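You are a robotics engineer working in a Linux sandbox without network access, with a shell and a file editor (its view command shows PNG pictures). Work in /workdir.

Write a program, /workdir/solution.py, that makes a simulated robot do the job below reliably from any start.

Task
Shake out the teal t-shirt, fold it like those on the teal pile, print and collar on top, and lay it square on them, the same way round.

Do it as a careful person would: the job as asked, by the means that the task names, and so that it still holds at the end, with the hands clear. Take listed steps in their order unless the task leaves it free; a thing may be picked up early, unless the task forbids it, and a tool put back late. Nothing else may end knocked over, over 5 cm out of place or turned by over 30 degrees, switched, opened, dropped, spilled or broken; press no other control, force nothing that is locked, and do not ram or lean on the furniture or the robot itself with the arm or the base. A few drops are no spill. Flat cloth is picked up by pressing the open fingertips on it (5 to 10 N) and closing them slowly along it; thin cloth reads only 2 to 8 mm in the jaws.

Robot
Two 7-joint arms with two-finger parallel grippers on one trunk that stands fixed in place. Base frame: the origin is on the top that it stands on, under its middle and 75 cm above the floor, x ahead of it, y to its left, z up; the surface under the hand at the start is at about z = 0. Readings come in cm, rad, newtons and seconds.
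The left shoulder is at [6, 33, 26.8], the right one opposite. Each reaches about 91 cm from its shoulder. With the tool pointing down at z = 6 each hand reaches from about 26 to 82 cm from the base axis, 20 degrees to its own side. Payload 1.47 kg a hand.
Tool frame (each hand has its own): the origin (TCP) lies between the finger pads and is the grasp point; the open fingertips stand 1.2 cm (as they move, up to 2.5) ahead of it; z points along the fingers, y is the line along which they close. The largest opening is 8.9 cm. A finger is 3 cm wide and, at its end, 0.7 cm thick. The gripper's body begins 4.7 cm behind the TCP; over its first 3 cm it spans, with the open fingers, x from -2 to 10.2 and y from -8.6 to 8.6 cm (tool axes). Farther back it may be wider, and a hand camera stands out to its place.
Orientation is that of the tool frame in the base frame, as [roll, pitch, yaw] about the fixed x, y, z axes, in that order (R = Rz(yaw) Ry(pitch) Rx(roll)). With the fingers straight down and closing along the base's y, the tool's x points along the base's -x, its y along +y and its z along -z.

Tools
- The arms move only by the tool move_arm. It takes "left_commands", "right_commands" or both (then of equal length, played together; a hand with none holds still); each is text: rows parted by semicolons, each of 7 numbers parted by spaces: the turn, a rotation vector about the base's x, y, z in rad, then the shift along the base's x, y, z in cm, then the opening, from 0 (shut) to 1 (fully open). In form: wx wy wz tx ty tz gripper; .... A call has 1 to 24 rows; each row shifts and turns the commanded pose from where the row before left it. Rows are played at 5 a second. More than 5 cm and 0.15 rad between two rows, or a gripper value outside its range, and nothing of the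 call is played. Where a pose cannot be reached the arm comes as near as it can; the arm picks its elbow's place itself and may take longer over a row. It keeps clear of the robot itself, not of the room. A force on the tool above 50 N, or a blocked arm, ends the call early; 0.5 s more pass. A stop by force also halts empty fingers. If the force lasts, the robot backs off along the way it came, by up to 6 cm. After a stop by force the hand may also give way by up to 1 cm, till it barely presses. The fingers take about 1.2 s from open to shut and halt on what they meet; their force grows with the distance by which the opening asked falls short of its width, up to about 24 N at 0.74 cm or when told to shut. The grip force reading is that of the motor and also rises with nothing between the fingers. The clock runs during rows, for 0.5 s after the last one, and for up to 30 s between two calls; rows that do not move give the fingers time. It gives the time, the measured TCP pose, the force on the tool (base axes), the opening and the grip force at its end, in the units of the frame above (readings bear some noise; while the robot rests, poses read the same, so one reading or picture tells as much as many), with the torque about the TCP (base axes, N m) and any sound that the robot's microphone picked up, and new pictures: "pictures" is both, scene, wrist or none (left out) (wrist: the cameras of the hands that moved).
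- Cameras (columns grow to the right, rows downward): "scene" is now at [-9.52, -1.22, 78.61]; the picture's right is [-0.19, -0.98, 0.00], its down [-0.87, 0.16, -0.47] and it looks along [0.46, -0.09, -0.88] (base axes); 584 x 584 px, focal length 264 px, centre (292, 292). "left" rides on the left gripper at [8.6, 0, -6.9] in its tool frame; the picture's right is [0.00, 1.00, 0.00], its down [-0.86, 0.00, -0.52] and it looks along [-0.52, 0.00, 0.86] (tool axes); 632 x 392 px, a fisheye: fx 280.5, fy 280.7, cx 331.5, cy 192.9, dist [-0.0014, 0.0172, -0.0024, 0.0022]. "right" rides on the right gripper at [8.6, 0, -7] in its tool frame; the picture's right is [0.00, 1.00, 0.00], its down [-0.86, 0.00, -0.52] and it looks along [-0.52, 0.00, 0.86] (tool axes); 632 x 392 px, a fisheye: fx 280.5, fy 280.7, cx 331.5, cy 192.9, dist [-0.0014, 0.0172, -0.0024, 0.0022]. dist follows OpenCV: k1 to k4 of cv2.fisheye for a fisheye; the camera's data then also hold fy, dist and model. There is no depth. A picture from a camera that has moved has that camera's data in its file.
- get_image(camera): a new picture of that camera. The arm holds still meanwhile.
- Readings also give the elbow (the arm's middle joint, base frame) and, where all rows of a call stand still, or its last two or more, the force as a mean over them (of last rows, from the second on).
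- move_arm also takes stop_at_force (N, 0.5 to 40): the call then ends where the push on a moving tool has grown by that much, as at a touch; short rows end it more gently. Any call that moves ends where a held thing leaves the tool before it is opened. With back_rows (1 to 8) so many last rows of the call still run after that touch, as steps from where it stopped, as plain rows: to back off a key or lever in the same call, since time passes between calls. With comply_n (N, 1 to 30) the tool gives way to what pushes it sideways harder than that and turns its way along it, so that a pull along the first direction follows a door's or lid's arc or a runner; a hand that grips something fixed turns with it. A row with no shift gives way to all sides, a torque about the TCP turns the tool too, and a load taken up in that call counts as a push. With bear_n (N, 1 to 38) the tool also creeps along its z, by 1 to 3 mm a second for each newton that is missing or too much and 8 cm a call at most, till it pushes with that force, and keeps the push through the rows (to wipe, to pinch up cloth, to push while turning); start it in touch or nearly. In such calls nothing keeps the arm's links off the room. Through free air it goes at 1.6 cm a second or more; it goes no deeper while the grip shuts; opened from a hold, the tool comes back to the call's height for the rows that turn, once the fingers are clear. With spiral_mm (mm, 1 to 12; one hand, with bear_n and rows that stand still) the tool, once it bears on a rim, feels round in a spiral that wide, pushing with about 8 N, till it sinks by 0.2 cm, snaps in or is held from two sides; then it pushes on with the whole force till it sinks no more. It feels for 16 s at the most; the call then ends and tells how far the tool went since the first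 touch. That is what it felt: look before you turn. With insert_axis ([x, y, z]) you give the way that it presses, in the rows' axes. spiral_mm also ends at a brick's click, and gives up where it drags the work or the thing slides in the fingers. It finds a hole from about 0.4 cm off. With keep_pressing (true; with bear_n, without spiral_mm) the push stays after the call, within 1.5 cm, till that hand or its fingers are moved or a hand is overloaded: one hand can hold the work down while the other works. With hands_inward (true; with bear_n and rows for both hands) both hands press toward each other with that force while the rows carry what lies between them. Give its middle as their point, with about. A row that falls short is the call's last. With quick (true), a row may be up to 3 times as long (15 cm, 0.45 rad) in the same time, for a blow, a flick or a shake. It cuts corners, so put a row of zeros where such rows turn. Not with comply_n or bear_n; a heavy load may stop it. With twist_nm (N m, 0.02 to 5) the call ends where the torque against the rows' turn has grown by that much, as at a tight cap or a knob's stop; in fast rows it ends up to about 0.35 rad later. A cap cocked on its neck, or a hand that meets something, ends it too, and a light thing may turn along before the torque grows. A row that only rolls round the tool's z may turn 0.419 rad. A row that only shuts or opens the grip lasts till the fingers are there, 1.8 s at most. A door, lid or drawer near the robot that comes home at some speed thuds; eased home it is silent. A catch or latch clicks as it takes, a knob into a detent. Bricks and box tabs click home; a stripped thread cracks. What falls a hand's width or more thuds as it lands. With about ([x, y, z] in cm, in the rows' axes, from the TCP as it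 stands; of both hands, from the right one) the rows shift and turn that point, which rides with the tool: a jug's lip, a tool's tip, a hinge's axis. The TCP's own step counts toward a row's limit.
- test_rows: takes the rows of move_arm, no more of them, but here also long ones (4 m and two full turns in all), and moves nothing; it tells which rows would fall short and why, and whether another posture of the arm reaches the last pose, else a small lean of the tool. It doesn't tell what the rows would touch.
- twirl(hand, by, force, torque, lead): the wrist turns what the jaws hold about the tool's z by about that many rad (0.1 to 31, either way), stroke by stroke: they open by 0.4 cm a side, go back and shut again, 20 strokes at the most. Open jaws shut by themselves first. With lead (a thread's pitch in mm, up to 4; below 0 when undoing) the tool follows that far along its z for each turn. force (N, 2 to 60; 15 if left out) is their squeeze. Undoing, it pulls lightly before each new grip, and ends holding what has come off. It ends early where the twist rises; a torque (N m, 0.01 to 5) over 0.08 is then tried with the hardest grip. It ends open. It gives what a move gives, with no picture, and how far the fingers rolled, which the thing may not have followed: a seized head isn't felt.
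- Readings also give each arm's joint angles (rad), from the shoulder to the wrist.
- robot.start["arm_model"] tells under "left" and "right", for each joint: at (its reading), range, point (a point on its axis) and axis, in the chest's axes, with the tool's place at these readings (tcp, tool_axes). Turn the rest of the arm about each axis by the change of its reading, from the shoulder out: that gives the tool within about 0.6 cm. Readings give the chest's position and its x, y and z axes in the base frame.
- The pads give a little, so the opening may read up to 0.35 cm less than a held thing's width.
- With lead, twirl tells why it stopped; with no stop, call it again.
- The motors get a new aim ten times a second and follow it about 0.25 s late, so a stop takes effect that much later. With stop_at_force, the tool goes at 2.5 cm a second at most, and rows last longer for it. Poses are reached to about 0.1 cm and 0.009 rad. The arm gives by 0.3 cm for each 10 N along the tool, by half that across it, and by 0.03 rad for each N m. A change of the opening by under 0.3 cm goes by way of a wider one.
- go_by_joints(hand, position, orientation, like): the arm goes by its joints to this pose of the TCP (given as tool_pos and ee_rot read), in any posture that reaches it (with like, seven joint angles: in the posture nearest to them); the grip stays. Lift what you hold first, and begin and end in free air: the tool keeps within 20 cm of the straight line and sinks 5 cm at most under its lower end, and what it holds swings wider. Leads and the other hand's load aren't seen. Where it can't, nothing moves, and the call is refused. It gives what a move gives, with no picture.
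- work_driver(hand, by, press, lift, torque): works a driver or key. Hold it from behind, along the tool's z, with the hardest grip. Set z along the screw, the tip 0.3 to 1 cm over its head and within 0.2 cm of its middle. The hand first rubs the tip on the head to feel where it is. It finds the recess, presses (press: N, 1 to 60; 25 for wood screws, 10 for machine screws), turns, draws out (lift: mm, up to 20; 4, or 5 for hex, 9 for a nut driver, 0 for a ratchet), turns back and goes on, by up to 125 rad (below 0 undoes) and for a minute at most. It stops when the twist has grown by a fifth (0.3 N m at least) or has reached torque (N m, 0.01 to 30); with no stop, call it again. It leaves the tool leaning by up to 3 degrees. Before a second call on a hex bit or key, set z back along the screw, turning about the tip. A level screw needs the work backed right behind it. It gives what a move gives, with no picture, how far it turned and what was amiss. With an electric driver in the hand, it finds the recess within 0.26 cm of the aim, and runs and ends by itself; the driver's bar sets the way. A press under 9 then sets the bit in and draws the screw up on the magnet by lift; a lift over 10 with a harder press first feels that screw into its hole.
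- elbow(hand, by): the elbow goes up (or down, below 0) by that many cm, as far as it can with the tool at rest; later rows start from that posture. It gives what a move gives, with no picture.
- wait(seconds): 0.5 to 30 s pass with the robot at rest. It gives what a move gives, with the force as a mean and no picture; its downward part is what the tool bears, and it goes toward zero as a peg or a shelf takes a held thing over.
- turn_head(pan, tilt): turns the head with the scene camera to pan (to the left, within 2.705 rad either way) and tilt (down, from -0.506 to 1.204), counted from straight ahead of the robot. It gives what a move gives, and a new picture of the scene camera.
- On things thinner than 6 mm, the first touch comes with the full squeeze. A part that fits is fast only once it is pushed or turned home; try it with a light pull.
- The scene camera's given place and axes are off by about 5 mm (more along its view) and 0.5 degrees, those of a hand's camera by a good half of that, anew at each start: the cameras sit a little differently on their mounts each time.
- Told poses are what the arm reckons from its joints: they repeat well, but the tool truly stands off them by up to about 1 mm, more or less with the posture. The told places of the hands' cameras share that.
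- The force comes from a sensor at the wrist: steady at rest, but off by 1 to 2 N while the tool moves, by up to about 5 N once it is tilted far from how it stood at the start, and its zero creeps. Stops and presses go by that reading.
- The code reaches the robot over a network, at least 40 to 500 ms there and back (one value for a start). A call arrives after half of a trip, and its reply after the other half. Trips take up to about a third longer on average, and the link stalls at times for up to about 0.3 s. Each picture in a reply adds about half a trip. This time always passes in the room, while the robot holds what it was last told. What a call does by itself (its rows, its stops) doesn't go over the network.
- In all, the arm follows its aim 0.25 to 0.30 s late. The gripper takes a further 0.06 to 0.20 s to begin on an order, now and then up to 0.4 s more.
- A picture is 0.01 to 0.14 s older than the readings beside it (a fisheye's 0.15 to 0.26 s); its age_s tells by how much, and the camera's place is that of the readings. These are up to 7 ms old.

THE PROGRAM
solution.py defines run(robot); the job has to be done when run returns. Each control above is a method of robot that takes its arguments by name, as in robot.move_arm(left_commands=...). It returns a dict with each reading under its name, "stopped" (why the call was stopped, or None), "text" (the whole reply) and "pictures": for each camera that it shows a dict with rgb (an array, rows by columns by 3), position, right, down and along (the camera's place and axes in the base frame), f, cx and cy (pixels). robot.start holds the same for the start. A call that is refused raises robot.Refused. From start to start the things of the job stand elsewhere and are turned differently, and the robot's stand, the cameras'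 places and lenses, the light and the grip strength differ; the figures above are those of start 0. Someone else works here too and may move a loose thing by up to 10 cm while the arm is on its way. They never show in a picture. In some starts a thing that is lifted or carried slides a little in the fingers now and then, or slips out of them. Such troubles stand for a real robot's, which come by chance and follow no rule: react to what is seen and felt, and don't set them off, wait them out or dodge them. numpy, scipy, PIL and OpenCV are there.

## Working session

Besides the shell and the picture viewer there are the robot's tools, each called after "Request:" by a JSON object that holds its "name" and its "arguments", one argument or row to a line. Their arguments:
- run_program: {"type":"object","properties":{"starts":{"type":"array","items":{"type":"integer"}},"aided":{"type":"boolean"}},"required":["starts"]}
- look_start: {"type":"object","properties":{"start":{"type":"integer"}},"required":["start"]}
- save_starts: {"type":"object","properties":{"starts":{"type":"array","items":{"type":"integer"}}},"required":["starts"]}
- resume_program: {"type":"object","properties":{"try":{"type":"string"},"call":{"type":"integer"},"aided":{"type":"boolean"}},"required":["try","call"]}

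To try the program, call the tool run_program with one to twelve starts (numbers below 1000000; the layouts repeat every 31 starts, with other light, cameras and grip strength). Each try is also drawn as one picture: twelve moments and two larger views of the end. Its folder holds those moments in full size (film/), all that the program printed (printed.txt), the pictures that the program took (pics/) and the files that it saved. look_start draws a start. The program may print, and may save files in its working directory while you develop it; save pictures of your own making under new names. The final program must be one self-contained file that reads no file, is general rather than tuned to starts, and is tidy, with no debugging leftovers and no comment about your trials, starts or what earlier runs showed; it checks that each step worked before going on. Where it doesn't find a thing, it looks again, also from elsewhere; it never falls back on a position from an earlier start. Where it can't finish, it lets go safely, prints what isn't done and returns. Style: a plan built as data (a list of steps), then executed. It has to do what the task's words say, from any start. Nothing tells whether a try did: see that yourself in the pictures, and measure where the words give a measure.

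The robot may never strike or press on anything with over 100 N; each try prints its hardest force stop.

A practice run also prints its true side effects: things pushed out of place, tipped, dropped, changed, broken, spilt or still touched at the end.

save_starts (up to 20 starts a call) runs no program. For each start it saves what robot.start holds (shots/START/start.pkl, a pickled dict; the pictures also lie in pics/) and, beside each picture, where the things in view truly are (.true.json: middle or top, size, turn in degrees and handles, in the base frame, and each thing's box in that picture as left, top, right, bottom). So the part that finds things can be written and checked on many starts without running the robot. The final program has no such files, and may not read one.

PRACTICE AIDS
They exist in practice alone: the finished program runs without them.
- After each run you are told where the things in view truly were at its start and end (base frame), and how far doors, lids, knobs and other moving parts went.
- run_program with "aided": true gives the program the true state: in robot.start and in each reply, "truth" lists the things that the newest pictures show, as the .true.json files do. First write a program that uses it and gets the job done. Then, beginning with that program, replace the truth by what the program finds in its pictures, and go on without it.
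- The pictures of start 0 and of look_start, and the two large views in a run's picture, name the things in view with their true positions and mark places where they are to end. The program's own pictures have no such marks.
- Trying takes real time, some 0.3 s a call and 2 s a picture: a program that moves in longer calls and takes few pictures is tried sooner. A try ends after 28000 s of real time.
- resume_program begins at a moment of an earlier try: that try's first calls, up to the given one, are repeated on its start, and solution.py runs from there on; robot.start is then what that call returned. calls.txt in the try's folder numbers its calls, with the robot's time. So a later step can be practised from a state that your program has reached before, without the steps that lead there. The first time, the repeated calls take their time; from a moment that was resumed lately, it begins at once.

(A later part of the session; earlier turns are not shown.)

View /workdir/view/v.jpg

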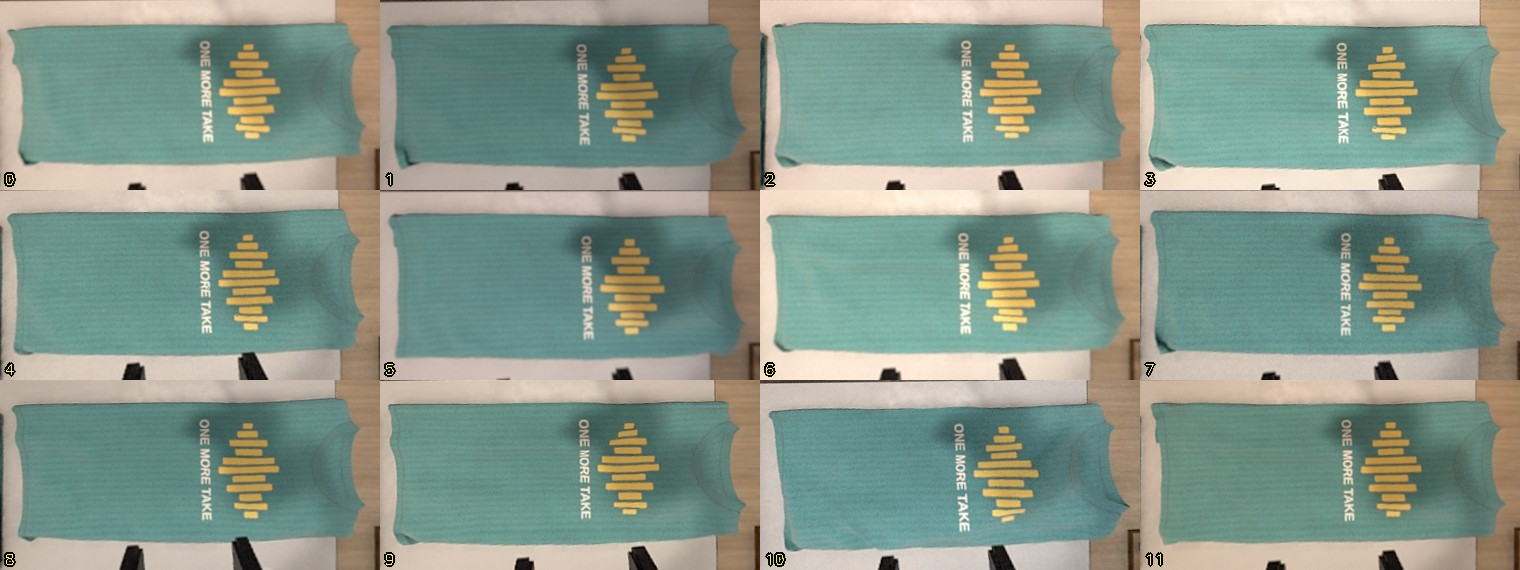

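```bash
cd /workdir; ls; ls dev; cat dev/mk.sh; cat dev/head.py; cat dev/lib.py
```

```text
__pycache__
dev
pics
runs
shots
solution.py
start0
view
e1.py
e2.py
e3.py
e4.py
e5.py
e6.py
e7.py
fake.py
head.py
kin.py
lib.py
mk.sh
sheet0.py
t.py
vis.py
vw.py
#!/bin/bash
cd /workdir; cat dev/head.py dev/lib.py "$@" > solution.py; python3 -m py_compile solution.py
_print=print; _LOG=open('log.txt','w')
def print(*a,**k): _print(*a,file=_LOG,flush=True)
_T={0: [36.6, -14.0, 30.6], 1: [37.5, -11.3, 31.8], 2: [41.3, -20.9, 27.9], 3: [39.8, -23.5, 29.3], 4: [33.5, -31.9, 34.4], 5: [35.1, -17.2, 35.5], 6: [44.4, -13.0, 27.6], 7: [37.9, -26.5, 32.1], 8: [47.5, -46.9, 28.8], 9: [41.5, -33.6, 25.4], 10: [37.6, -10.8, 33.8], 11: [41.5, -33.6, 30.9], 12: [35.1, -17.5, 35.0], 13: [35.4, -16.8, 35.2], 14: [36.2, -14.8, 33.9], 15: [41.8, -19.8, 26.1], 16: [37.5, -11.2, 30.8], 17: [35.6, -16.2, 35.6], 18: [34.4, -18.8, 35.2], 19: [42.0, -19.3, 31.5], 20: [37.1, -12.3, 31.2], 21: [33.4, -20.4, 35.6], 22: [41.1, -21.2, 30.7], 23: [37.2, -12.0, 35.4], 24: [37.1, -12.8, 36.0], 25: [35.7, -16.1, 31.9], 26: [44.0, -14.4, 27.1], 27: [37.2, -12.2, 34.0], 28: [41.5, -20.4, 26.8], 29: [43.6, -15.7, 27.2], 30: [35.8, -16.0, 32.1]}
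def start_no(robot): return min(_T,key=lambda s:sum(abs(a-b) for a,b in zip(_T[s],robot.start['right_tool_pos'])))
import math, time
import numpy as np, cv2
from scipy.spatial.transform import Rotation as Rot, Slerp
np.set_printoptions(precision=2, suppress=True, linewidth=160)
HANDS=('left','right')
DOWN=Rot.from_matrix([[-1,0,0],[0,1,0],[0,0,-1]])
def ori(yaw=0., tilt=0., tilt_dir=0.):
    """fingers down, turned by yaw (deg); fingers lean by tilt (deg) toward the compass direction tilt_dir"""
    a=math.radians(tilt_dir)
    ax=np.array([math.sin(a),-math.cos(a),0.])
    return Rot.from_rotvec(ax*math.radians(tilt))*Rot.from_euler('z',yaw,degrees=True)*DOWN
def project(pic,P):
    d=np.asarray(P,float)-np.asarray(pic['position'])
    x,y,z=d@np.asarray(pic['right']),d@np.asarray(pic['down']),d@np.asarray(pic['along'])
    if pic.get('model')=='fisheye':
        r=np.hypot(x,y)+1e-9; th=np.arctan2(r,z); k=pic['dist']; t2=th*th
        td=th*(1+t2*(k[0]+t2*(k[1]+t2*(k[2]+t2*k[3]))))
        return np.stack([pic['cx']+pic['f']*td*x/r,pic['cy']+pic['fy']*td*y/r],-1)
    z=np.maximum(z,1e-3)
    return np.stack([pic['cx']+pic['f']*x/z,pic['cy']+pic['f']*y/z],-1)
def ray(pic,uv):
    uv=np.asarray(uv,float)
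    a=(uv[...,0]-pic['cx'])/pic['f']; b=(uv[...,1]-pic['cy'])/pic.get('fy',pic['f'])
    if pic.get('model')=='fisheye':
        td=np.hypot(a,b)+1e-9; th=td.copy(); k=pic['dist']
        for _ in range(8):
            t2=th*th; th=td/(1+t2*(k[0]+t2*(k[1]+t2*(k[2]+t2*k[3]))))
        a,b,c=np.sin(th)*a/td,np.sin(th)*b/td,np.cos(th)
    else: c=np.ones_like(a)
    d=a[...,None]*np.asarray(pic['right'])+b[...,None]*np.asarray(pic['down'])+c[...,None]*np.asarray(pic['along'])
    return d/np.linalg.norm(d,axis=-1,keepdims=True)
def on_plane(pic,uv,z=0.):
    d=ray(pic,uv); o=np.asarray(pic['position'])
    return o+d*((z-o[2])/d[...,2])[...,None]
def topview(pic,z=0.,box=(-5,70,-65,65),res=6.,grid=False):
    x0,x1,y0,y1=box
    xs=x1-(np.arange(int((x1-x0)*res))+.5)/res; ys=y1-(np.arange(int((y1-y0)*res))+.5)/res
    X,Y=np.meshgrid(xs,ys,indexing='ij')
    uv=project(pic,np.stack([X,Y,np.full_like(X,z)],-1)).astype(np.float32)
    im=cv2.remap(pic['rgb'],uv[...,0],uv[...,1],cv2.INTER_CUBIC)
    if grid:
        ov=im.copy()
        for x in range(int(math.ceil(x0/10))*10,int(x1)+1,10):
            r=int((x1-x)*res); cv2.line(ov,(0,r),(im.shape[1],r),(255,255,0),1); cv2.putText(im,str(x),(2,r-2),0,.4,(255,255,0),1);cv2.putText(ov,str(x),(2,r-2),0,.4,(255,255,0),1)
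        for y in range(int(math.ceil(y0/10))*10,int(y1)+1,10):
            c=int((y1-y)*res); cv2.line(ov,(c,0),(c,im.shape[0]),(255,255,0),1); cv2.putText(im,str(y),(c+2,10),0,.4,(255,255,0),1);cv2.putText(ov,str(y),(c+2,10),0,.4,(255,255,0),1)
        im=cv2.addWeighted(im,.75,ov,.25,0)
    return im
class Trouble(Exception): pass
SHOULDER={'left':np.array([6.,33.]),'right':np.array([6.,-33.])}
def P(xy,z,yaw,lean=(0,0),grip=0.):
    """lean: horizontal vector (deg) toward which the fingers point"""
    return np.array([xy[0],xy[1],z,yaw,lean[0],lean[1],grip],float)
def rot_of(p): return Rot.from_rotvec(np.radians([p[5],-p[4],0]))*Rot.from_euler('z',p[3],degrees=True)*DOWN
def but(p,dx=0,dy=0,dz=0,z=None,grip=None,yaw=None,lean=None,xy=None):
    p=p.copy()
    if xy is not None: p[:2]=xy
    p[:3]+=[dx,dy,dz]
    if z is not None: p[2]=z
    if yaw is not None: p[3]=yaw
    if lean is not None: p[4:6]=lean
    if grip is not None: p[6]=grip
    return p
def way(a): return np.array([math.cos(math.radians(a)),math.sin(math.radians(a))])
class Rig:
    def __init__(s,robot):
        s.r=robot; s.last=robot.start; s.t0=time.time(); s.aim={}
        for h in HANDS:
            w=s.last[h+'_width']; s.sync(h,0. if w<1.5 else min(1.,w/8.87))
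    def sync(s,h,grip):
        R=s.rot(h); z=R.apply([0,0,1]); t=math.degrees(math.acos(np.clip(-z[2],-1,1))); lean=z[:2]/(np.linalg.norm(z[:2])+1e-9)*t
        x=(rot_of(P((0,0),0,0,lean))*DOWN.inv()).inv().apply(R.apply([1,0,0]))
        d=heading(s.pos(h)[:2]-SHOULDER[h])
        s.aim[h]=P(s.pos(h),s.pos(h)[2],near_angle(heading(-x),d+180,360),lean,grip)
    def pos(s,h): return np.array(s.last[h+'_tool_pos'],float)
    def rot(s,h): return Rot.from_euler('xyz',s.last[h+'_ee_rot'])
    def say(s,tag):
        L=s.last
        with np.printoptions(precision=1):
            print(f"[{L['time_s']:.1f}/{time.time()-s.t0:.0f}] {tag}:",*[f"{h[0]}{s.pos(h)} w{L[h+'_width']:.2f} F{np.array(L[h+'_force'])} e{np.round(L[h+'_elbow']).astype(int)} q4 {L[h+'_joint angles'][3]:.2f} q7 {L[h+'_joint angles'][6]:.1f}" for h in HANDS], 'STOP '+str(L['stopped']) if L.get('stopped') else '',flush=True)
    def play(s,paths,tag='',pictures='none',check=True,**kw):
        n=len(next(iter(paths.values()))); size=math.ceil(n/math.ceil(n/23)); lim=3 if kw.get('quick') else 1
        for k in range(0,n,size):
            for attempt in range(3):
                args={}
                half=any(np.linalg.norm(p[k][:3]-s.pos(h))>4.9*lim or (rot_of(p[k])*s.rot(h).inv()).magnitude()>.147*lim for h,p in paths.items())
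                for h,path in paths.items():
                    p,R=s.pos(h),s.rot(h); rows=[]
                    for a in path[k:k+size]:
                        Q=rot_of(a); rows.append(np.r_[(Q*R.inv()).as_rotvec(),a[:3]-p,a[6]]); p,R=a[:3],Q; s.aim[h]=a
                    if half: rows[0][:6]/=2; rows.insert(0,rows[0])
                    args[h+'_commands']='; '.join(' '.join(f'{v:.4f}' for v in r) for r in rows)
                s.last=s.r.move_arm(**args,pictures=pictures if k+size>=n else 'none',**kw)
                break
            off={h:(np.linalg.norm(s.pos(h)-s.aim[h][:3]),(s.rot(h)*rot_of(s.aim[h]).inv()).magnitude()) for h in paths}
            if check and (s.last['stopped'] or any(a>1.5 or b>.1 for a,b in off.values())):
                s.say(tag); print(off,s.last['text'][-600:]); raise Trouble(tag)
        s.say(tag)
        return s.last
    def path(s,goals,step=4.5,turn=.13):
        goals={h:(g if isinstance(g,list) else [g]) for h,g in goals.items()}
        cur={h:s.aim[h] for h in goals}; paths={h:[] for h in goals}
        for i in range(max(len(g) for g in goals.values())):
            nxt={h:g[min(i,len(g)-1)] for h,g in goals.items()}
            m=max(1,*[math.ceil(max(np.linalg.norm((nxt[h]-cur[h])[:3])/step,math.radians(np.linalg.norm((nxt[h]-cur[h])[3:6]))/turn)) for h in goals])
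            for h in goals: paths[h]+=[cur[h]+(nxt[h]-cur[h])*t for t in np.arange(1,m+1)/m]
            cur=nxt
        return paths
    def go(s,tag='',step=4.5,turn=.125,**kw):
        goals={h:kw.pop(h) for h in HANDS if h in kw}
        return s.play(s.path(goals,step,turn),tag,**kw)
    def posture(s,h,p):
        d=math.radians(heading(p[:2]-SHOULDER[h])); sg=1 if h=='right' else -1
        like=[sg*d,-.3,0,2.1,0,1.3,sg*(d-math.radians(p[3])+math.pi)]
        s.last=s.r.go_by_joints(hand=h,position=[float(v) for v in p[:3]],orientation=[float(v) for v in rot_of(p).as_euler('xyz')],like=like)
        s.aim[h]=but(p,grip=s.aim[h][6]); s.say('posture')
    def look(s,cam):
        return s.r.get_image(camera=cam)['pictures'][cam]
    def pinch(s,hands,bear=7.,rows=8,pictures='none',lead=4):
        ks=[1]*lead+list(np.linspace(1,0,rows+1)[1:])
        paths={h:[but(s.aim[h],grip=s.aim[h][6]*k) for i,k in enumerate(ks)] for h in hands}
        s.play(paths,'pinch',bear_n=bear,pictures=pictures,check=False)
        for h in hands: s.aim[h][:3]=s.pos(h)
    def truth(s):
        for t in s.last.get('truth') or []:
            if t['name']=='teal t-shirt': print('   truth',*[f'{k} {t[k]}' for k in ('own_corners','neck','lies_open','top_z')],flush=True)
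def unit(v): v=np.asarray(v,float); return v/np.linalg.norm(v)
def perp(v): return np.array([-v[1],v[0]])
def heading(v): return math.degrees(math.atan2(v[1],v[0]))
def tealness(rgb):
    f=cv2.GaussianBlur(rgb.astype(np.float32),(0,0),.8)
    return (f[...,1]-f[...,0])/(f[...,1]+f[...,0]+12)
BOX=(0,66,-62,62); RES=6.
def cell2xy(c): c=np.asarray(c,float); return np.stack([BOX[1]-(c[...,1]+.5)/RES,BOX[3]-(c[...,0]+.5)/RES],-1)
def xy2cell(p): p=np.asarray(p,float); return np.stack([(BOX[3]-p[...,1])*RES-.5,(BOX[1]-p[...,0])*RES-.5],-1)
def outlines(pic,z=.3,min_area=150,thr=.06):
    m=(tealness(topview(pic,z,BOX,RES))>thr).astype(np.uint8)
    m=cv2.morphologyEx(m,cv2.MORPH_OPEN,np.ones((3,3),np.uint8))
    cs=cv2.findContours(m,cv2.RETR_EXTERNAL,cv2.CHAIN_APPROX_NONE)[0]
    out=[]
    for c in sorted(cs,key=cv2.contourArea,reverse=True):
        if cv2.contourArea(c)/RES**2<min_area: break
        p=cell2xy(c[:,0])
        if (p[:,0]*np.roll(p[:,1],-1)-p[:,1]*np.roll(p[:,0],-1)).sum()<0: p=p[::-1]
        from scipy.ndimage import gaussian_filter1d
        p=gaussian_filter1d(p,1.2,axis=0,mode='wrap')
        q=np.vstack([p,p[:1]]); s=np.r_[0,np.cumsum(np.linalg.norm(np.diff(q,axis=0),axis=1))]
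        t=np.arange(0,s[-1],.25)
        out.append(np.stack([np.interp(t,s,q[:,0]),np.interp(t,s,q[:,1])],1))
    return out
def find_neck(c):
    """c: anticlockwise outline in steps of 0.25 cm -> (cost, i, j) of the two collar tips"""
    n=len(c); k=8
    a=c-np.roll(c,k,0); b=np.roll(c,-k,0)-c
    turn=np.degrees(np.arctan2(a[:,0]*b[:,1]-a[:,1]*b[:,0],(a*b).sum(1)))
    tips=[i for i in range(n) if turn[i]>22 and turn[i]==turn[np.arange(i-6,i+7)%n].max()]
    best=[]
    for i in tips:
        for j in tips:
            m=(j-i)%n
            if not 44<=m<=78: continue
            arc=c[np.arange(i,i+m+1)%n]; w=np.linalg.norm(c[j]-c[i]); u=(c[j]-c[i])/w; v=perp(u)
            t=(arc-c[i])@u/w; d=(arc-c[i])@v
            cost=((w-14.8)/1.5)**2+np.mean((d-1.7*(1-np.abs(2*t-1)**2.5))**2)/.5**2
            for tip,sg in ((i,-1),(j,1)):
                seam=c[(tip+sg*np.arange(4,28))%n]-c[tip]
                ang=np.degrees(np.arctan2(seam@v,sg*seam@u))
                cost+=min(np.mean((ang-22)**2)/15**2,4)
            best.append((cost,i,j))
    return sorted(best)

def shoulder(c,tip,sg,along=11.,inside=2.):
    n=len(c); k=int(along*4)
    d=unit(c[(tip+sg*(k+4))%n]-c[(tip+sg*(k-20))%n]); inw=perp(d)*sg
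    return c[(tip+sg*k)%n]+inw*inside,d
def near_angle(a,ref,period=180): return ref+(a-ref+period/2)%period-period/2
def view_pose(xy,height,yaw,lean=31,grip=1.):
    """the hand camera looks at xy on the table from this height"""
    p=P((0,0),0,yaw,way(yaw+180)*lean,grip); R=rot_of(p); d=R.apply([-.6,0,.8])
    p[:3]=np.array([xy[0],xy[1],0])+d*height/d[2]-R.apply([8.6,0,-6.9])
    return p
```

```bash
cd /workdir; cat dev/vis.py; cat dev/e7.py; cat dev/fake.py; cat dev/vw.py
```

```text
def corners(c,reach=7.):
    """sharp convex corners with two straight sides: (point, unit bisector pointing inward, angle, crookedness)"""
    n=len(c); k=int(reach*4); out=[]
    a=c-np.roll(c,10,0); b=np.roll(c,-10,0)-c
    turn=np.degrees(np.arctan2(a[:,0]*b[:,1]-a[:,1]*b[:,0],(a*b).sum(1)))
    for i in range(n):
        if turn[i]<45 or turn[i]<turn[np.arange(i-8,i+9)%n].max(): continue
        sides=[]; bend=0
        for sg in (-1,1):
            q=c[(i+sg*np.arange(4,k))%n]; m=q.mean(0); d=np.linalg.svd(q-m)[2][0]; d=d*np.sign(d@(m-c[i]))
            bend=max(bend,np.abs((q-m)@perp(d)).max()); sides.append(d)
        out.append((c[i],unit(sides[0]+sides[1]),math.degrees(math.acos(np.clip(sides[0]@sides[1],-1,1))),bend))
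    return out
def logo_in(pic,c,z=.3):
    """yellow print points inside outline c"""
    f=cv2.GaussianBlur(topview(pic,z,BOX,RES).astype(np.float32),(0,0),.7)
    inside=np.zeros(f.shape[:2],np.uint8); cv2.fillConvexPoly(inside,cv2.convexHull(np.round(xy2cell(c)).astype(np.int32)),1)
    inside=cv2.erode(inside,np.ones((19,19),np.uint8))>0
    cloth=np.median(f[inside],axis=0)
    m=(inside&(f[...,0]>1.6*cloth[0])&(f[...,1]>cloth[1])&((f[...,1]-f[...,2])/(f[...,1]+f[...,2]+12)>.2)).astype(np.uint8)
    n,lab,st,_=cv2.connectedComponentsWithStats(cv2.dilate(m,np.ones((7,7),np.uint8)))
    if n<2: return np.zeros((0,2))
    return cell2xy(np.argwhere((lab==1+np.argmax(st[1:,4]))&(m>0))[:,::-1])
def line_fit(q):
    m=q.mean(0)
    for _ in range(4):
        d=np.linalg.svd(q-m,full_matrices=False)[2][0]; r=np.abs((q-m)@perp(d)); q=q[r<=max(.25,2*np.median(r))]; m=q.mean(0)
    return m,d
def normals(c,k=6):
    d=np.roll(c,-k,0)-np.roll(c,k,0); d/=np.linalg.norm(d,axis=1,keepdims=True)+1e-9
    return np.stack([d[:,1],-d[:,0]],1)
def blob_at(pic,xy,z=.3):
    cs=outlines(pic,z)
    return max(cs,key=lambda c:cv2.pointPolygonTest(c.astype(np.float32),(float(xy[0]),float(xy[1])),True))
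def pile_in(pic,xy,z=3.9):
    c=blob_at(pic,xy,z); nr=normals(c); m=c.mean(0)
    far=c[(nr[:,0]>.9)&(c[:,0]>m[0]+8)]; q,d=line_fit(far); u=perp(d)*np.sign(perp(d)[0]); v=perp(u)
    s,t=(c-q)@u,(c-q)@v; mid=(s>-24)&(s<-4)
    lo,hi=np.median(t[mid&(nr@v<-.9)]),np.median(t[mid&(nr@v>.9)])
    return q+v*(lo+hi)/2,u,hi-lo,-s.min()
def strip_in(pic,xy):
    c=blob_at(pic,xy,.6); nr=normals(c); m=c.mean(0)
    u=np.linalg.svd(c-m,full_matrices=False)[2][0]; u=u*np.sign(u[1])
    for _ in range(2):
        v=perp(u); s,t=(c-m)@u,(c-m)@v
        ss=np.arange(s.min()+8,s.max()-4,2.); e=np.array([[t[np.abs(s-a)<1].min(),t[np.abs(s-a)<1].max()] for a in ss])
        k,t0=np.polyfit(ss,e.mean(1),1); u0=u; u=unit(u+v*k)
    tips=np.array([c[sg*(t-t0)>3][np.argmin(s[sg*(t-t0)>3])] for sg in (-1,1)]); nk=tips.mean(0)
    L=np.median(s[(nr@u>.9)&(s>10)])-(nk-m)@u0
    return dict(neck=nk,tips=tips,u0=u0,v=v,L=L,ss=ss-(nk-m)@u0,e=e-(nk-m)@v)
def neck_in(c,near):
    b=[k for k in find_neck(c) if np.linalg.norm((c[k[1]]+c[k[2]])/2-near)<16]; print('neck',[round(float(x[0]),1) for x in b[:3]],c[b[0][1]],c[b[0][2]]); return b[0]
def hem_in(c,N):
    k=[k for k in corners(c) if abs(k[2]-90)<12 and k[3]<.4]
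    return max(k,key=lambda k:k[0][1])
def run(robot):
    g=Rig(robot); fake=not hasattr(robot,'elbow'); S=start_no(robot); var=False
    OP,BEAR,ROWS,INS={0:(.45,10,4,3),1:(.7,7,1,3),2:(.7,10,6,3),3:(.7,14,1,3),4:(.45,14,1,3),5:(.9,10,1,3),6:(.45,7,6,3),7:(.6,10,1,2),8:(.6,10,1,4),9:(.6,20,3,3),10:(.6,5,3,3),11:(.3,10,3,3)}[S]
    print('start',S,OP,BEAR,ROWS,INS)
    sc=robot.start['pictures']['scene']
    cs=outlines(sc)[:2]; c=min(cs,key=lambda c:c[:,1].mean()); pc=max(outlines(sc,3.9)[:2],key=lambda c:c[:,1].mean())
    yp=(pc[:,1].min()+pc[:,1].max())/2+.7; print('yp',yp)
    H,bis,*_=hem_in(c,None); Sg=H+[13,-45]
    g.posture('left',P(H+[0,-3],20,90,(-15,0),1))
    g.posture('right',P(Sg+[-6,0],24,90,(0,0),1))
    pr=g.look('right'); pl=g.look('left')
    c=blob_at(pr if not fake else sc,Sg+[-10,10]); cost,i,j=neck_in(c,H+[-6,-45])
    p,d=shoulder(c,j,1,12.,2.2)
    a=P(p,3.4,near_angle(heading(d)+90,90),grip=.45)
    H,bis,*_=min(corners(blob_at(pl if not fake else sc,H+[0,-8])),key=lambda k:np.linalg.norm(k[0]-H))
    b=P(H+bis*3.5,3.4,near_angle(heading(bis),90),grip=.45); print(a,b)
    g.go('above',right=[but(a,z=10),a],left=[but(b,z=10),b],pictures='wrist')
    g.pinch(HANDS,rows=1,lead=3)
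    yc=yp-50
    def pair(x,z,w,lean=0,grip=0,skew=0):
        return P((x-skew,yc+w/2),z,90,(lean,0),grip),P((x,yc-w/2),z,90,(lean,0),grip)
    def both(tag,pts,**kw):
        Q=[pair(*a) for a in pts]
        g.go(tag,left=[a[0] for a in Q],right=[a[1] for a in Q],**kw); g.truth()
    w=58
    both('lift',[(40,30,46),(46,53,53,20),(68,52,w,45)])
    Q=[pair(x,z,w,45) for x,z in [(68,40),(68,40),(68,52),(68,52)]*2+[(68,40)]]
    g.play({'left':[a[0] for a in Q],'right':[a[1] for a in Q]},'shake',quick=True); g.truth()
    both('drag',[(66,14,w,10),(48,7,w,-15),(30,6,w,-35,0,3),(25,5,w,-38,0,4)])
    both('open',[(25,5,w,-38,.45,4)])
    g.go('up',left=[pair(28,11,w,-38,.45,4)[0],P((44,yc+w/2-3),30,90,(0,0),.45)],right=[pair(28,11,w,-38,.45)[1],P((44,yc-w/2+3),37,90,(0,0),.45)],pictures='both'); g.truth()
    if fake: p=np.array([52,yc-w/2]); q=np.array([55,yc+w/2])
    else:
        pr,pl=g.last['pictures']['right'],g.last['pictures']['left']
        c=blob_at(pr,(50,yc-20)); cost,i,j=neck_in(c,np.array([37,yc-35]))
        p,d=shoulder(c,j,1,7.8,3.)
        sc=g.last['pictures']['scene']
        c=blob_at(pl,(50,yc+15)); nr=normals(c)
        m,d=line_fit(c[(nr[:,1]>.9)&(np.abs(c[:,1]-yc-w/2-2)<6)&(c[:,0]<59)]); d=d*np.sign(d[0])
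        Y=logo_in(pr,blob_at(pr,(50,yc-20)))
        tf=np.percentile((Y-m)@d,99.7); q=m+d*(tf+5)-perp(d)*2.7; print('hem',m,d,'logo far',tf,len(Y),Y.mean(0),q)
        q[0]=min(q[0],57.3)
    a=P(p,3.4,90,grip=.45); b=P(q,3.4,90,grip=.45)
    w=np.linalg.norm((a-b)[:2])+2; print('pinch B',a,b,w)
    g.go('above',right=[but(a,z=10),a],left=[but(b,z=10),b],pictures='wrist')
    g.pinch(HANDS,rows=1,lead=3)
    yc-=1
    both('liftB',[(50,20,w-2),(49,54,w,20)],pictures='scene')
    both('layA',[(49,52,w,15),(27.5,32,w,-28)],step=3)
    both('layB',[(42,18.5,w,-30),(55,4.5,w,-35)],step=3)
    both('open',[(55,4.5,w,-35,.3)])
    g.go('up',left=[pair(58,9,w,-35,.3)[0],P((50,yp-12),25,110,(0,0),.45),P((45,yp),38,180,(0,0),.45)],right=[pair(58,9,w,-35,.3)[1],P((52,yc-20),25,110,(0,0),.45),P((49,yc),36,185,(0,0),.45)],pictures='both'); g.truth()
    if fake: F,pu=np.array([54.5,yp]),np.array([1.,0]); near,far=np.array([31,yc]),np.array([53,yc])
    else:
        pr,pl=g.last['pictures']['right'],g.last['pictures']['left']
        F,pu,pw,plen=pile_in(pl,(40,yp)); print('pile',F,pu,pw,plen)
        st=strip_in(pr,(42,yc)); print(st['tips'],st['u0'],st['L'],st['ss'][::3],st['e'][::3].T)
        e=[np.interp(36,st['ss'],st['e'][:,k]) for k in (0,1)]
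        base=st['neck']+st['u0']*36.3
        far,near=base+st['v']*(e[0]+INS),base+st['v']*(e[1]-INS)
    a0=near_angle(heading(near-far),180,360); h=np.linalg.norm(near-far)/2; m=(near+far)/2
    a=P(far,3.8,a0+5,grip=OP); b=P(near,3.8,a0,grip=OP); print('half',a,b)
    g.go('above',right=[but(a,z=12),a],left=[P((36,yc+20),25,180,(0,0),OP),but(b,z=12),b])
    g.pinch(HANDS,rows=ROWS,lead=3,bear=BEAR,pictures='wrist')
    h+=.3
    def two(m,z,ang,ln=0,rr=0,grip=0):
        r=way(ang); n=way(ang+90)
        return P(m+h*r,z,ang,ln*n,grip),P(m-h*r,z,ang+5,rr*r,grip)
    def both2(tag,Q,**kw):
        g.go(tag,left=[a[0] for a in Q],right=[a[1] for a in Q],**kw); g.truth()
    up=OP*4.4
    both2('liftC',[two(m+[-1,1],18,a0,20),two(np.array([m[0]-3,max(m[1],-12)]),46-up,a0,30)],pictures='both',step=3.5)
    a1=heading(pu)+90; ly=float(np.clip(2.4*(F[1]-h-17),0,32))
    both2('carry',[two(np.array([33,(m[1]+F[1])/2-3]),46.5-up,(a0+a1)/2,30,20),two(F-pu*31,46.5-up,a1,38,25),two(F-pu*35,43-up,a1,38,25)],pictures='both',step=3)
    end=two(F-pu*(up*.6),8.8,a1,30,ly)
    both2('layC',[two(F-pu*19,26-up/2,a1,38,25),end],pictures='both',step=2.5)
    op=[but(p,grip=.3) for p in end]
    both2('open',[op])
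    g.go('up',left=[but(op[0],dz=6,dx=3),P((45,yp),38,130,(0,0),.45),P((45,yp),38,180,(0,0),.45)],right=[but(op[1],dz=5,dy=-3),P((45,yp-35),30,95,(0,0),.45)],pictures='both'); g.truth()
"""dry run: kinematics only, pictures replayed from a given list"""
import sys,pickle,numpy as np
sys.path.insert(0,'/workdir/dev')
from kin import *
class Fake:
    class Refused(Exception): pass
    def __init__(s,start=0,pics=None):
        s.start=pickle.load(open(f'/workdir/shots/{start}/start.pkl','rb')); s.t=0; s.pics=pics
        s.q={h:np.array(s.start[h+'_joint angles']) for h in('left','right')}; s.w={h:8.87 for h in s.q}
    def reply(s):
        r={'time_s':s.t,'stopped':None,'text':'','pictures':s.pics or s.start['pictures']}
        for h in s.q:
            x,R,Pn,A=fk(h,s.q[h]); r[h+'_tool_pos']=x; r[h+'_ee_rot']=Rot.from_matrix(R).as_euler('xyz'); r[h+'_width']=max(s.w[h],.43); r[h+'_force']=np.zeros(3); r[h+'_joint angles']=s.q[h]; r[h+'_elbow']=Pn[3]
        return r
    def move_arm(s,pictures=None,quick=False,**kw):
        for h in s.q:
            if h+'_commands' not in kw: continue
            x,R=fk(h,s.q[h])[:2]; rows=[[float(v) for v in r.split()] for r in kw[h+'_commands'].split(';')]; assert len(rows)<=24
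            worst=0;q7=0;q4=0;q6=[9,-9]
            for r in rows:
                k=3 if quick else 1
                assert np.linalg.norm(r[:3])<=.15*k and np.linalg.norm(r[3:6])<=5*k and 0<=r[6]<=1,r
                x=x+r[3:6]; R=Rot.from_rotvec(r[:3]).as_matrix()@R; s.w[h]=r[6]*8.87
                s.q[h],e=ikstep(h,s.q[h],x,R,null=lambda q:np.array([0,0,-.3*q[2],0,0,0,0]),it=12); worst=max(worst,e); q7=max(q7,abs(s.q[h][6])); q4=max(q4,s.q[h][3])
            if worst>.3 or q7>2.4 or q4>2.95: print(f'   !! {h} short {worst:.1f} q7 {q7:.2f} q4 {q4:.2f}')
        s.t+=.2*len(rows)+.8
        return s.reply()
    def go_by_joints(s,hand,position,orientation,like):
        s.q[hand],e=ikstep(hand,like,np.array(position),Rot.from_euler('xyz',orientation).as_matrix(),null=lambda q:np.array([0,0,-.3*q[2],0,0,0,0])); s.t+=3; return s.reply()
    def get_image(s,camera): return s.reply()
    def turn_head(s,**k): return s.reply()
    def wait(s,seconds): s.t+=seconds; return s.reply()
if __name__=='__main__':
    import runpy
    runpy.run_path('/workdir/solution.py')['run'](Fake(int(sys.argv[1]) if len(sys.argv)>1 else 0))
import sys,json,glob,os
sys.path.insert(0,'/workdir/dev')
from lib import *
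def load(path):
    if not path.endswith('.png'): path+='.png'
    d=json.load(open(path[:-4]+'.json')); d={k:(np.array(v) if isinstance(v,list) else v) for k,v in d.items()}
    d['rgb']=cv2.imread(path)[...,::-1].copy(); return d
def bright(im,g=.7): return (255*(im/255.)**g).astype(np.uint8)
def save(name,im): cv2.imwrite('/workdir/view/'+name,np.ascontiguousarray(im[...,::-1]),[1,90] if name.endswith('jpg') else [])
def grid(ims,cols):
    h=max(i.shape[0] for i in ims); w=max(i.shape[1] for i in ims)
    ims=[np.pad(i,((0,h-i.shape[0]),(0,w-i.shape[1]),(0,0))) for i in ims]
    while len(ims)%cols: ims.append(np.zeros_like(ims[0]))
    return np.vstack([np.hstack(ims[i:i+cols]) for i in range(0,len(ims),cols)])
def label(im,t):
    im=np.ascontiguousarray(im); cv2.putText(im,t,(4,im.shape[0]-6),0,.5,(0,0,0),3); cv2.putText(im,t,(4,im.shape[0]-6),0,.5,(255,255,0),1); return im
def rundir(n):
    return sorted(glob.glob(f'/workdir/runs/{int(n):03d}_*'))[0]
def nth(run,s,cam,k):
    return load(sorted(glob.glob(f'/workdir/runs/{run:03d}_start{s}*/pics/*_{cam}.png'))[k])
if __name__=='__main__':
    # vw.py RUN cols scale pattern...
    d=rundir(sys.argv[1]); cols=int(sys.argv[2]); sc=float(sys.argv[3]); ims=[]
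    for pat in sys.argv[4:]:
        top=pat.startswith('T'); pat=pat.lstrip('T')
        for f in sorted(glob.glob(f'{d}/pics/{pat}*.png') if not pat.startswith('F') else glob.glob(f'{d}/film/{pat[1:]}*')):
            if pat.startswith('F'): im=cv2.imread(f)[...,::-1]
            else:
                p=load(f); im=topview(p,0.5,grid=True) if top else p['rgb']
            ims.append(label(cv2.resize(bright(im),None,fx=sc,fy=sc,interpolation=cv2.INTER_AREA if sc<1 else cv2.INTER_CUBIC),os.path.basename(f)[:-4]))
    save('v.jpg',grid(ims,cols))
```

```bash
cd /workdir; ls runs; ls runs/011_start5*; ls runs/011_start5*/pics; cat runs/011_start5*/log.txt; cat runs/011_start5*/printed.txt | head -50
```

```text
002_start1
004_start0
005_start0
006_start0
006_start2
007_start0
007_start2
008_start0
008_start13
008_start3
008_start9
009_start0
009_start13
009_start3
009_start9
010_start0
010_start13
010_start3
010_start9
011_start0
011_start1
011_start10
011_start11
011_start2
011_start3
011_start4
011_start5
011_start6
011_start7
011_start8
011_start9
calls.txt
film
film.png
log.txt
pics
printed.txt
solution.py
000_left.json
000_left.png
000_right.json
000_right.png
000_scene.json
000_scene.png
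004_right.json
004_right.png
005_left.json
005_left.png
006_left.json
006_left.png
006_right.json
006_right.png
015_left.json
015_left.png
015_right.json
015_right.png
015_scene.json
015_scene.png
016_left.json
016_left.png
016_right.json
016_right.png
019_scene.json
019_scene.png
024_left.json
024_left.png
024_right.json
024_right.png
024_scene.json
024_scene.png
027_left.json
027_left.png
027_right.json
027_right.png
028_left.json
028_left.png
028_right.json
028_right.png
028_scene.json
028_scene.png
030_left.json
030_left.png
030_right.json
030_right.png
030_scene.json
030_scene.png
031_left.json
031_left.png
031_right.json
031_right.png
031_scene.json
031_scene.png
033_left.json
033_left.png
033_right.json
033_right.png
033_scene.json
033_scene.png
start 5 0.9 10 1 3
yp 40.283333333333346
[2.5/3] posture: l[31.7 14.8 20. ] w8.87 F[0.8 0.  0.5] e[ 2 34 56] q4 2.41 q7 -1.1 r[ 35.1 -17.2  35.5] w8.87 F[ 0.1 -0.1 -0.1] e[  3 -44  54] q4 2.13 q7 -2.4 
[8.0/10] posture: l[31.7 14.7 20. ] w8.87 F[ 0.6 -0.4  0. ] e[ 2 34 56] q4 2.41 q7 -1.1 r[ 38.8 -27.3  24. ] w8.87 F[ 0.2 -0.1  0. ] e[ -3 -30  55] q4 2.46 q7 1.6 
neck [4.3] [ 21.91 -25.6 ] [ 37.   -29.53]
[ 48.22 -24.93   3.4   99.43   0.     0.     0.45] [31.79 14.42  3.4  94.83  0.    0.    0.45]
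[10.5/33] above: l[31.8 14.4  3.4] w3.95 F[ 0.2 -0.1  0.1] e[ 9 31 56] q4 2.79 q7 -0.9 r[ 48.2 -24.9   3.5] w4.05 F[ 0.3 -0.2  0.2] e[ 18 -33  54] q4 2.39 q7 1.7 
[13.2/117] pinch: l[31.9 14.3  2.8] w0.21 F[-1.1 -0.2  6.6] e[ 9 30 56] q4 2.79 q7 -0.9 r[ 48.4 -24.9   2.7] w0.36 F[0.  0.5 7. ] e[ 19 -33  54] q4 2.40 q7 1.7 
[18.3/260] lift: l[67.9 19.3 51.7] w0.21 F[-2.2  0.3 -1. ] e[13 31 56] q4 1.49 q7 -1.2 r[ 67.7 -38.8  51.6] w0.36 F[ 0.1  0.8 -0.6] e[ 11 -34  56] q4 1.58 q7 1.4 
   truth own_corners [[64.7, 17.6, 2.9], [69.5, 22.6, 50.2], [71.6, -31.3, 36.8], [63.0, -33.8, -2.5]] neck [68.2, -43.7, 34.1] lies_open 0.14 top_z 51.1
[21.0/324] shake: l[67.9 19.3 39.7] w0.21 F[-1.   0.7 -2. ] e[12 32 56] q4 1.86 q7 -1.1 r[ 68.  -38.7  39.9] w0.36 F[ 0.2  0.4 -1.7] e[ 11 -33  56] q4 1.93 q7 1.4 
   truth own_corners [[68.5, 17.7, -9.6], [69.6, 22.5, 38.1], [72.1, -32.1, 24.4], [66.3, -35.4, -14.8]] neck [71.2, -43.4, 22.2] lies_open 0.1 top_z 39.4
[26.0/469] drag: l[21.1 19.3  5.2] w0.21 F[ 1.5 -1.7  0.4] e[10 31 56] q4 2.69 q7 -1.4 r[ 25.1 -38.8   5.2] w0.36 F[ 0.4  0.4 -0.1] e[ 12 -34  56] q4 2.63 q7 1.5 
   truth own_corners [[60.5, 21.2, -3.9], [19.8, 22.5, 3.1], [35.9, -30.3, 0.8], [61.6, -33.7, -13.7]] neck [37.3, -43.4, 0.2] lies_open 0.76 top_z 4.5
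[27.5/502] open: l[21.  19.3  5. ] w4.01 F[ 1.1 -1.2  0.4] e[10 31 56] q4 2.69 q7 -1.4 r[ 25.  -38.8   4.9] w4.05 F[ 0.4 -0.4  0. ] e[ 12 -34  56] q4 2.64 q7 1.5 
   truth own_corners [[60.6, 21.2, -3.8], [18.3, 21.9, 1.2], [36.1, -30.3, 1.0], [61.6, -33.7, -13.7]] neck [37.5, -43.5, 0.2] lies_open 0.78 top_z 2.0
[30.0/520] up: l[44.  16.2 30. ] w4.01 F[ 0.1  0.1 -0.2] e[ 4 32 56] q4 2.06 q7 -1.2 r[ 44.  -35.7  37. ] w4.05 F[ 0.4 -0.4 -0.4] e[  2 -32  56] q4 1.95 q7 1.5 
   truth own_corners [[60.5, 21.2, -3.8], [18.4, 21.9, 1.2], [36.1, -30.3, 1.0], [61.6, -33.7, -13.7]] neck [37.5, -43.5, 0.2] lies_open 0.78 top_z 2.0
neck [2.0, 18.0] [ 30.76 -44.88] [ 45.78 -45.24]
hem [38.69 21.06] [ 1.   -0.03] logo far 13.145423118048248 2718 [ 42.25 -22.91] [56.75 17.83]
pinch B [ 52.   -39.57   3.4   90.     0.     0.     0.45] [56.75 17.83  3.4  90.    0.    0.    0.45] 59.59538911241576
[33.1/534] above: l[56.8 17.9  3.3] w4.01 F[ 0.   0.  -0.4] e[24 30 50] q4 2.00 q7 -1.2 r[ 52.  -39.6   3.3] w4.05 F[ 0.2 -0.4 -0.1] e[ 20 -35  53] q4 2.26 q7 1.5 
[36.2/601] pinch: l[57.  17.8  2.8] w0.32 F[-0.4  0.5  7.9] e[24 29 50] q4 2.00 q7 -1.2 r[ 52.3 -39.6   2.7] w0.36 F[-1.   0.1  8.8] e[ 20 -35  53] q4 2.27 q7 1.4 
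[39.9/694] liftB: l[48.8 19.  53.5] w0.32 F[-1.2 -0.3 -0.6] e[ 5 32 56] q4 1.45 q7 -1.2 r[ 48.7 -40.5  53.5] w0.36 F[ 0.2  0.6 -0.9] e[  4 -33  56] q4 1.50 q7 1.4 
   truth own_corners [[51.1, 22.6, 45.7], [46.8, 20.1, 12.9], [47.9, -32.4, 3.4], [52.2, -31.7, 31.7]] neck [50.0, -45.1, 37.7] lies_open 0.1 top_z 52.4
[42.9/757] layA: l[27.5 19.1 32. ] w0.29 F[ 1.  -1.8 -0.5] e[ 0 33 56] q4 2.14 q7 -1.2 r[ 27.5 -40.5  32. ] w0.36 F[ 0.4  0.8 -0.4] e[ -2 -31  56] q4 2.19 q7 1.3 
   truth own_corners [[27.0, 22.7, 24.1], [35.8, 20.3, 0.2], [45.9, -31.4, 0.1], [27.2, -32.0, 9.9]] neck [25.1, -44.9, 16.7] lies_open 0.29 top_z 31.1
[46.4/844] layB: l[55.2 19.1  4.5] w0.29 F[ 1.2 -1.9  0.2] e[31 29 42] q4 1.29 q7 -1.4 r[ 55.1 -40.5   4.5] w0.36 F[0.2 0.6 0.1] e[ 31 -36  43] q4 1.37 q7 1.5 
   truth own_corners [[48.8, 22.6, 0.5], [38.6, 20.3, 0.1], [46.5, -31.1, 0.2], [35.9, -31.5, 0.7]] neck [40.6, -45.3, 0.2] lies_open 0.54 top_z 3.8
[47.8/884] open: l[55.  19.1  4.5] w2.68 F[ 0.8 -1.   0.5] e[31 29 42] q4 1.30 q7 -1.3 r[ 55.  -40.5   4.5] w2.64 F[ 0.4 -0.3  0. ] e[ 31 -36  43] q4 1.37 q7 1.5 
   truth own_corners [[48.9, 22.3, 0.3], [38.6, 20.3, 0.1], [46.5, -31.1, 0.1], [35.9, -31.5, 0.7]] neck [40.5, -45.2, 0.2] lies_open 0.54 top_z 3.0
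[52.3/921] up: l[45.  40.2 38. ] w4.01 F[ 0.1  0.1 -0.3] e[ 4 33 56] q4 1.87 q7 -0.2 r[ 49.  -10.8  36. ] w4.01 F[ 0.2 -0.3 -0.2] e[ 11 -30  56] q4 1.63 q7 0.4 
   truth own_corners [[48.9, 22.3, 0.3], [38.6, 20.3, 0.1], [46.5, -31.1, 0.1], [35.9, -31.5, 0.7]] neck [40.5, -45.2, 0.2] lies_open 0.54 top_z 2.5
pile [55.11 41.58] [1.   0.02] 26.859167452767963 34.24655889505226
[[ 48.21 -45.57]
 [ 33.26 -46.41]] [0.01 1.  ] 68.23223367015008 [ 7.54 13.54 19.54 25.54 31.54 37.54 43.54 49.54 55.54 61.54] [[-13.93 -13.92 -13.58 -13.66 -13.84 -13.97 -14.11 -14.07 -14.04 -14.  ]
 [ 13.51  14.23  14.27  14.63  14.67  14.69  14.57  14.43  14.47  14.34]]
half [ 51.92  -9.76   3.8  184.67   0.     0.     0.9 ] [ 29.27  -9.63   3.8  179.67   0.     0.     0.9 ]
[57.4/962] above: l[29.4 -9.7  3.9] w7.96 F[-0.1  0.  -0.2] e[20 23 51] q4 2.15 q7 1.4 r[52.  -9.7  3.8] w7.96 F[ 0.5 -0.4 -0.3] e[ 23 -29  51] q4 2.05 q7 0.5 
[61.3/1111] pinch: l[29.4 -9.7  3. ] w0.76 F[1.  0.4 8.4] e[20 23 51] q4 2.17 q7 1.4 r[52.2 -9.8  3. ] w0.76 F[-0.3 -1.3 10.2] e[ 23 -28  50] q4 2.06 q7 0.6 
[65.3/1252] liftC: l[25.7 -9.5 41.4] w0.72 F[ 1.1  0.6 -1.8] e[-4 32 55] q4 2.02 q7 0.7 r[48.8 -9.8 41.4] w0.72 F[-0.8 -0.3 -1. ] e[ 13 -30  55] q4 1.40 q7 0.4 
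   truth own_corners [[50.6, -8.6, 10.3], [32.8, -9.8, 11.2], [37.0, -11.5, 13.8], [36.8, -12.3, 16.5]] neck [36.5, -12.7, 6.5] lies_open 0.07 top_z 42.0
[72.1/1457] carry: l[19.9 52.6 39. ] w0.72 F[ 1.3 -1.5 -0.3] e[-3 42 54] q4 1.94 q7 -1.8 r[20.4 29.3 39.1] w0.68 F[ 0.5  0.1 -1.2] e[ 12 -22  54] q4 1.42 q7 2.8 
   truth own_corners [[21.1, 32.8, 8.3], [17.3, 47.1, 8.5], [14.8, 43.8, 10.9], [15.6, 40.8, 14.9]] neck [15.8, 41.5, 5.0] lies_open 0.08 top_z 40.4
[76.9/1598] layC: l[52.5 53.2  8.8] w0.72 F[ 0.5 -1.3  0. ] e[31 31 43] q4 1.43 q7 -2.2 r[52.9 30.   8.9] w0.72 F[-1.1 -0.3  1.6] e[ 28 -15  36] q4 1.02 q7 2.2 
   truth own_corners [[26.5, 31.6, 4.3], [27.1, 46.8, 4.9], [25.7, 43.6, 4.3], [31.0, 39.8, 4.5]] neck [20.0, 39.7, 4.1] lies_open 0.29 top_z 10.5
[78.6/1644] open: l[52.6 53.2  8.8] w2.64 F[ 0.8 -0.9  0.1] e[31 31 43] q4 1.45 q7 -2.2 r[53.  29.9  8.7] w2.64 F[ 0.3 -0.3 -0.1] e[ 28 -15  36] q4 1.02 q7 2.2 
   truth own_corners [[26.5, 31.6, 4.2], [27.1, 46.8, 4.9], [25.6, 43.5, 4.2], [31.0, 39.8, 4.5]] neck [20.0, 39.7, 4.1] lies_open 0.3 top_z 8.9
[82.5/1682] up: l[45.  40.2 38. ] w4.05 F[ 0.   0.1 -0.3] e[ 3 40 56] q4 1.87 q7 0.0 r[45.   5.3 30. ] w4.05 F[ 0.2 -0.4 -0.2] e[ 16 -26  54] q4 1.54 q7 2.3 
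   truth own_corners [[26.5, 31.6, 4.2], [27.1, 46.8, 4.9], [25.6, 43.5, 4.2], [31.0, 39.8, 4.5]] neck [20.0, 39.7, 4.1] lies_open 0.3 top_z 7.8
```

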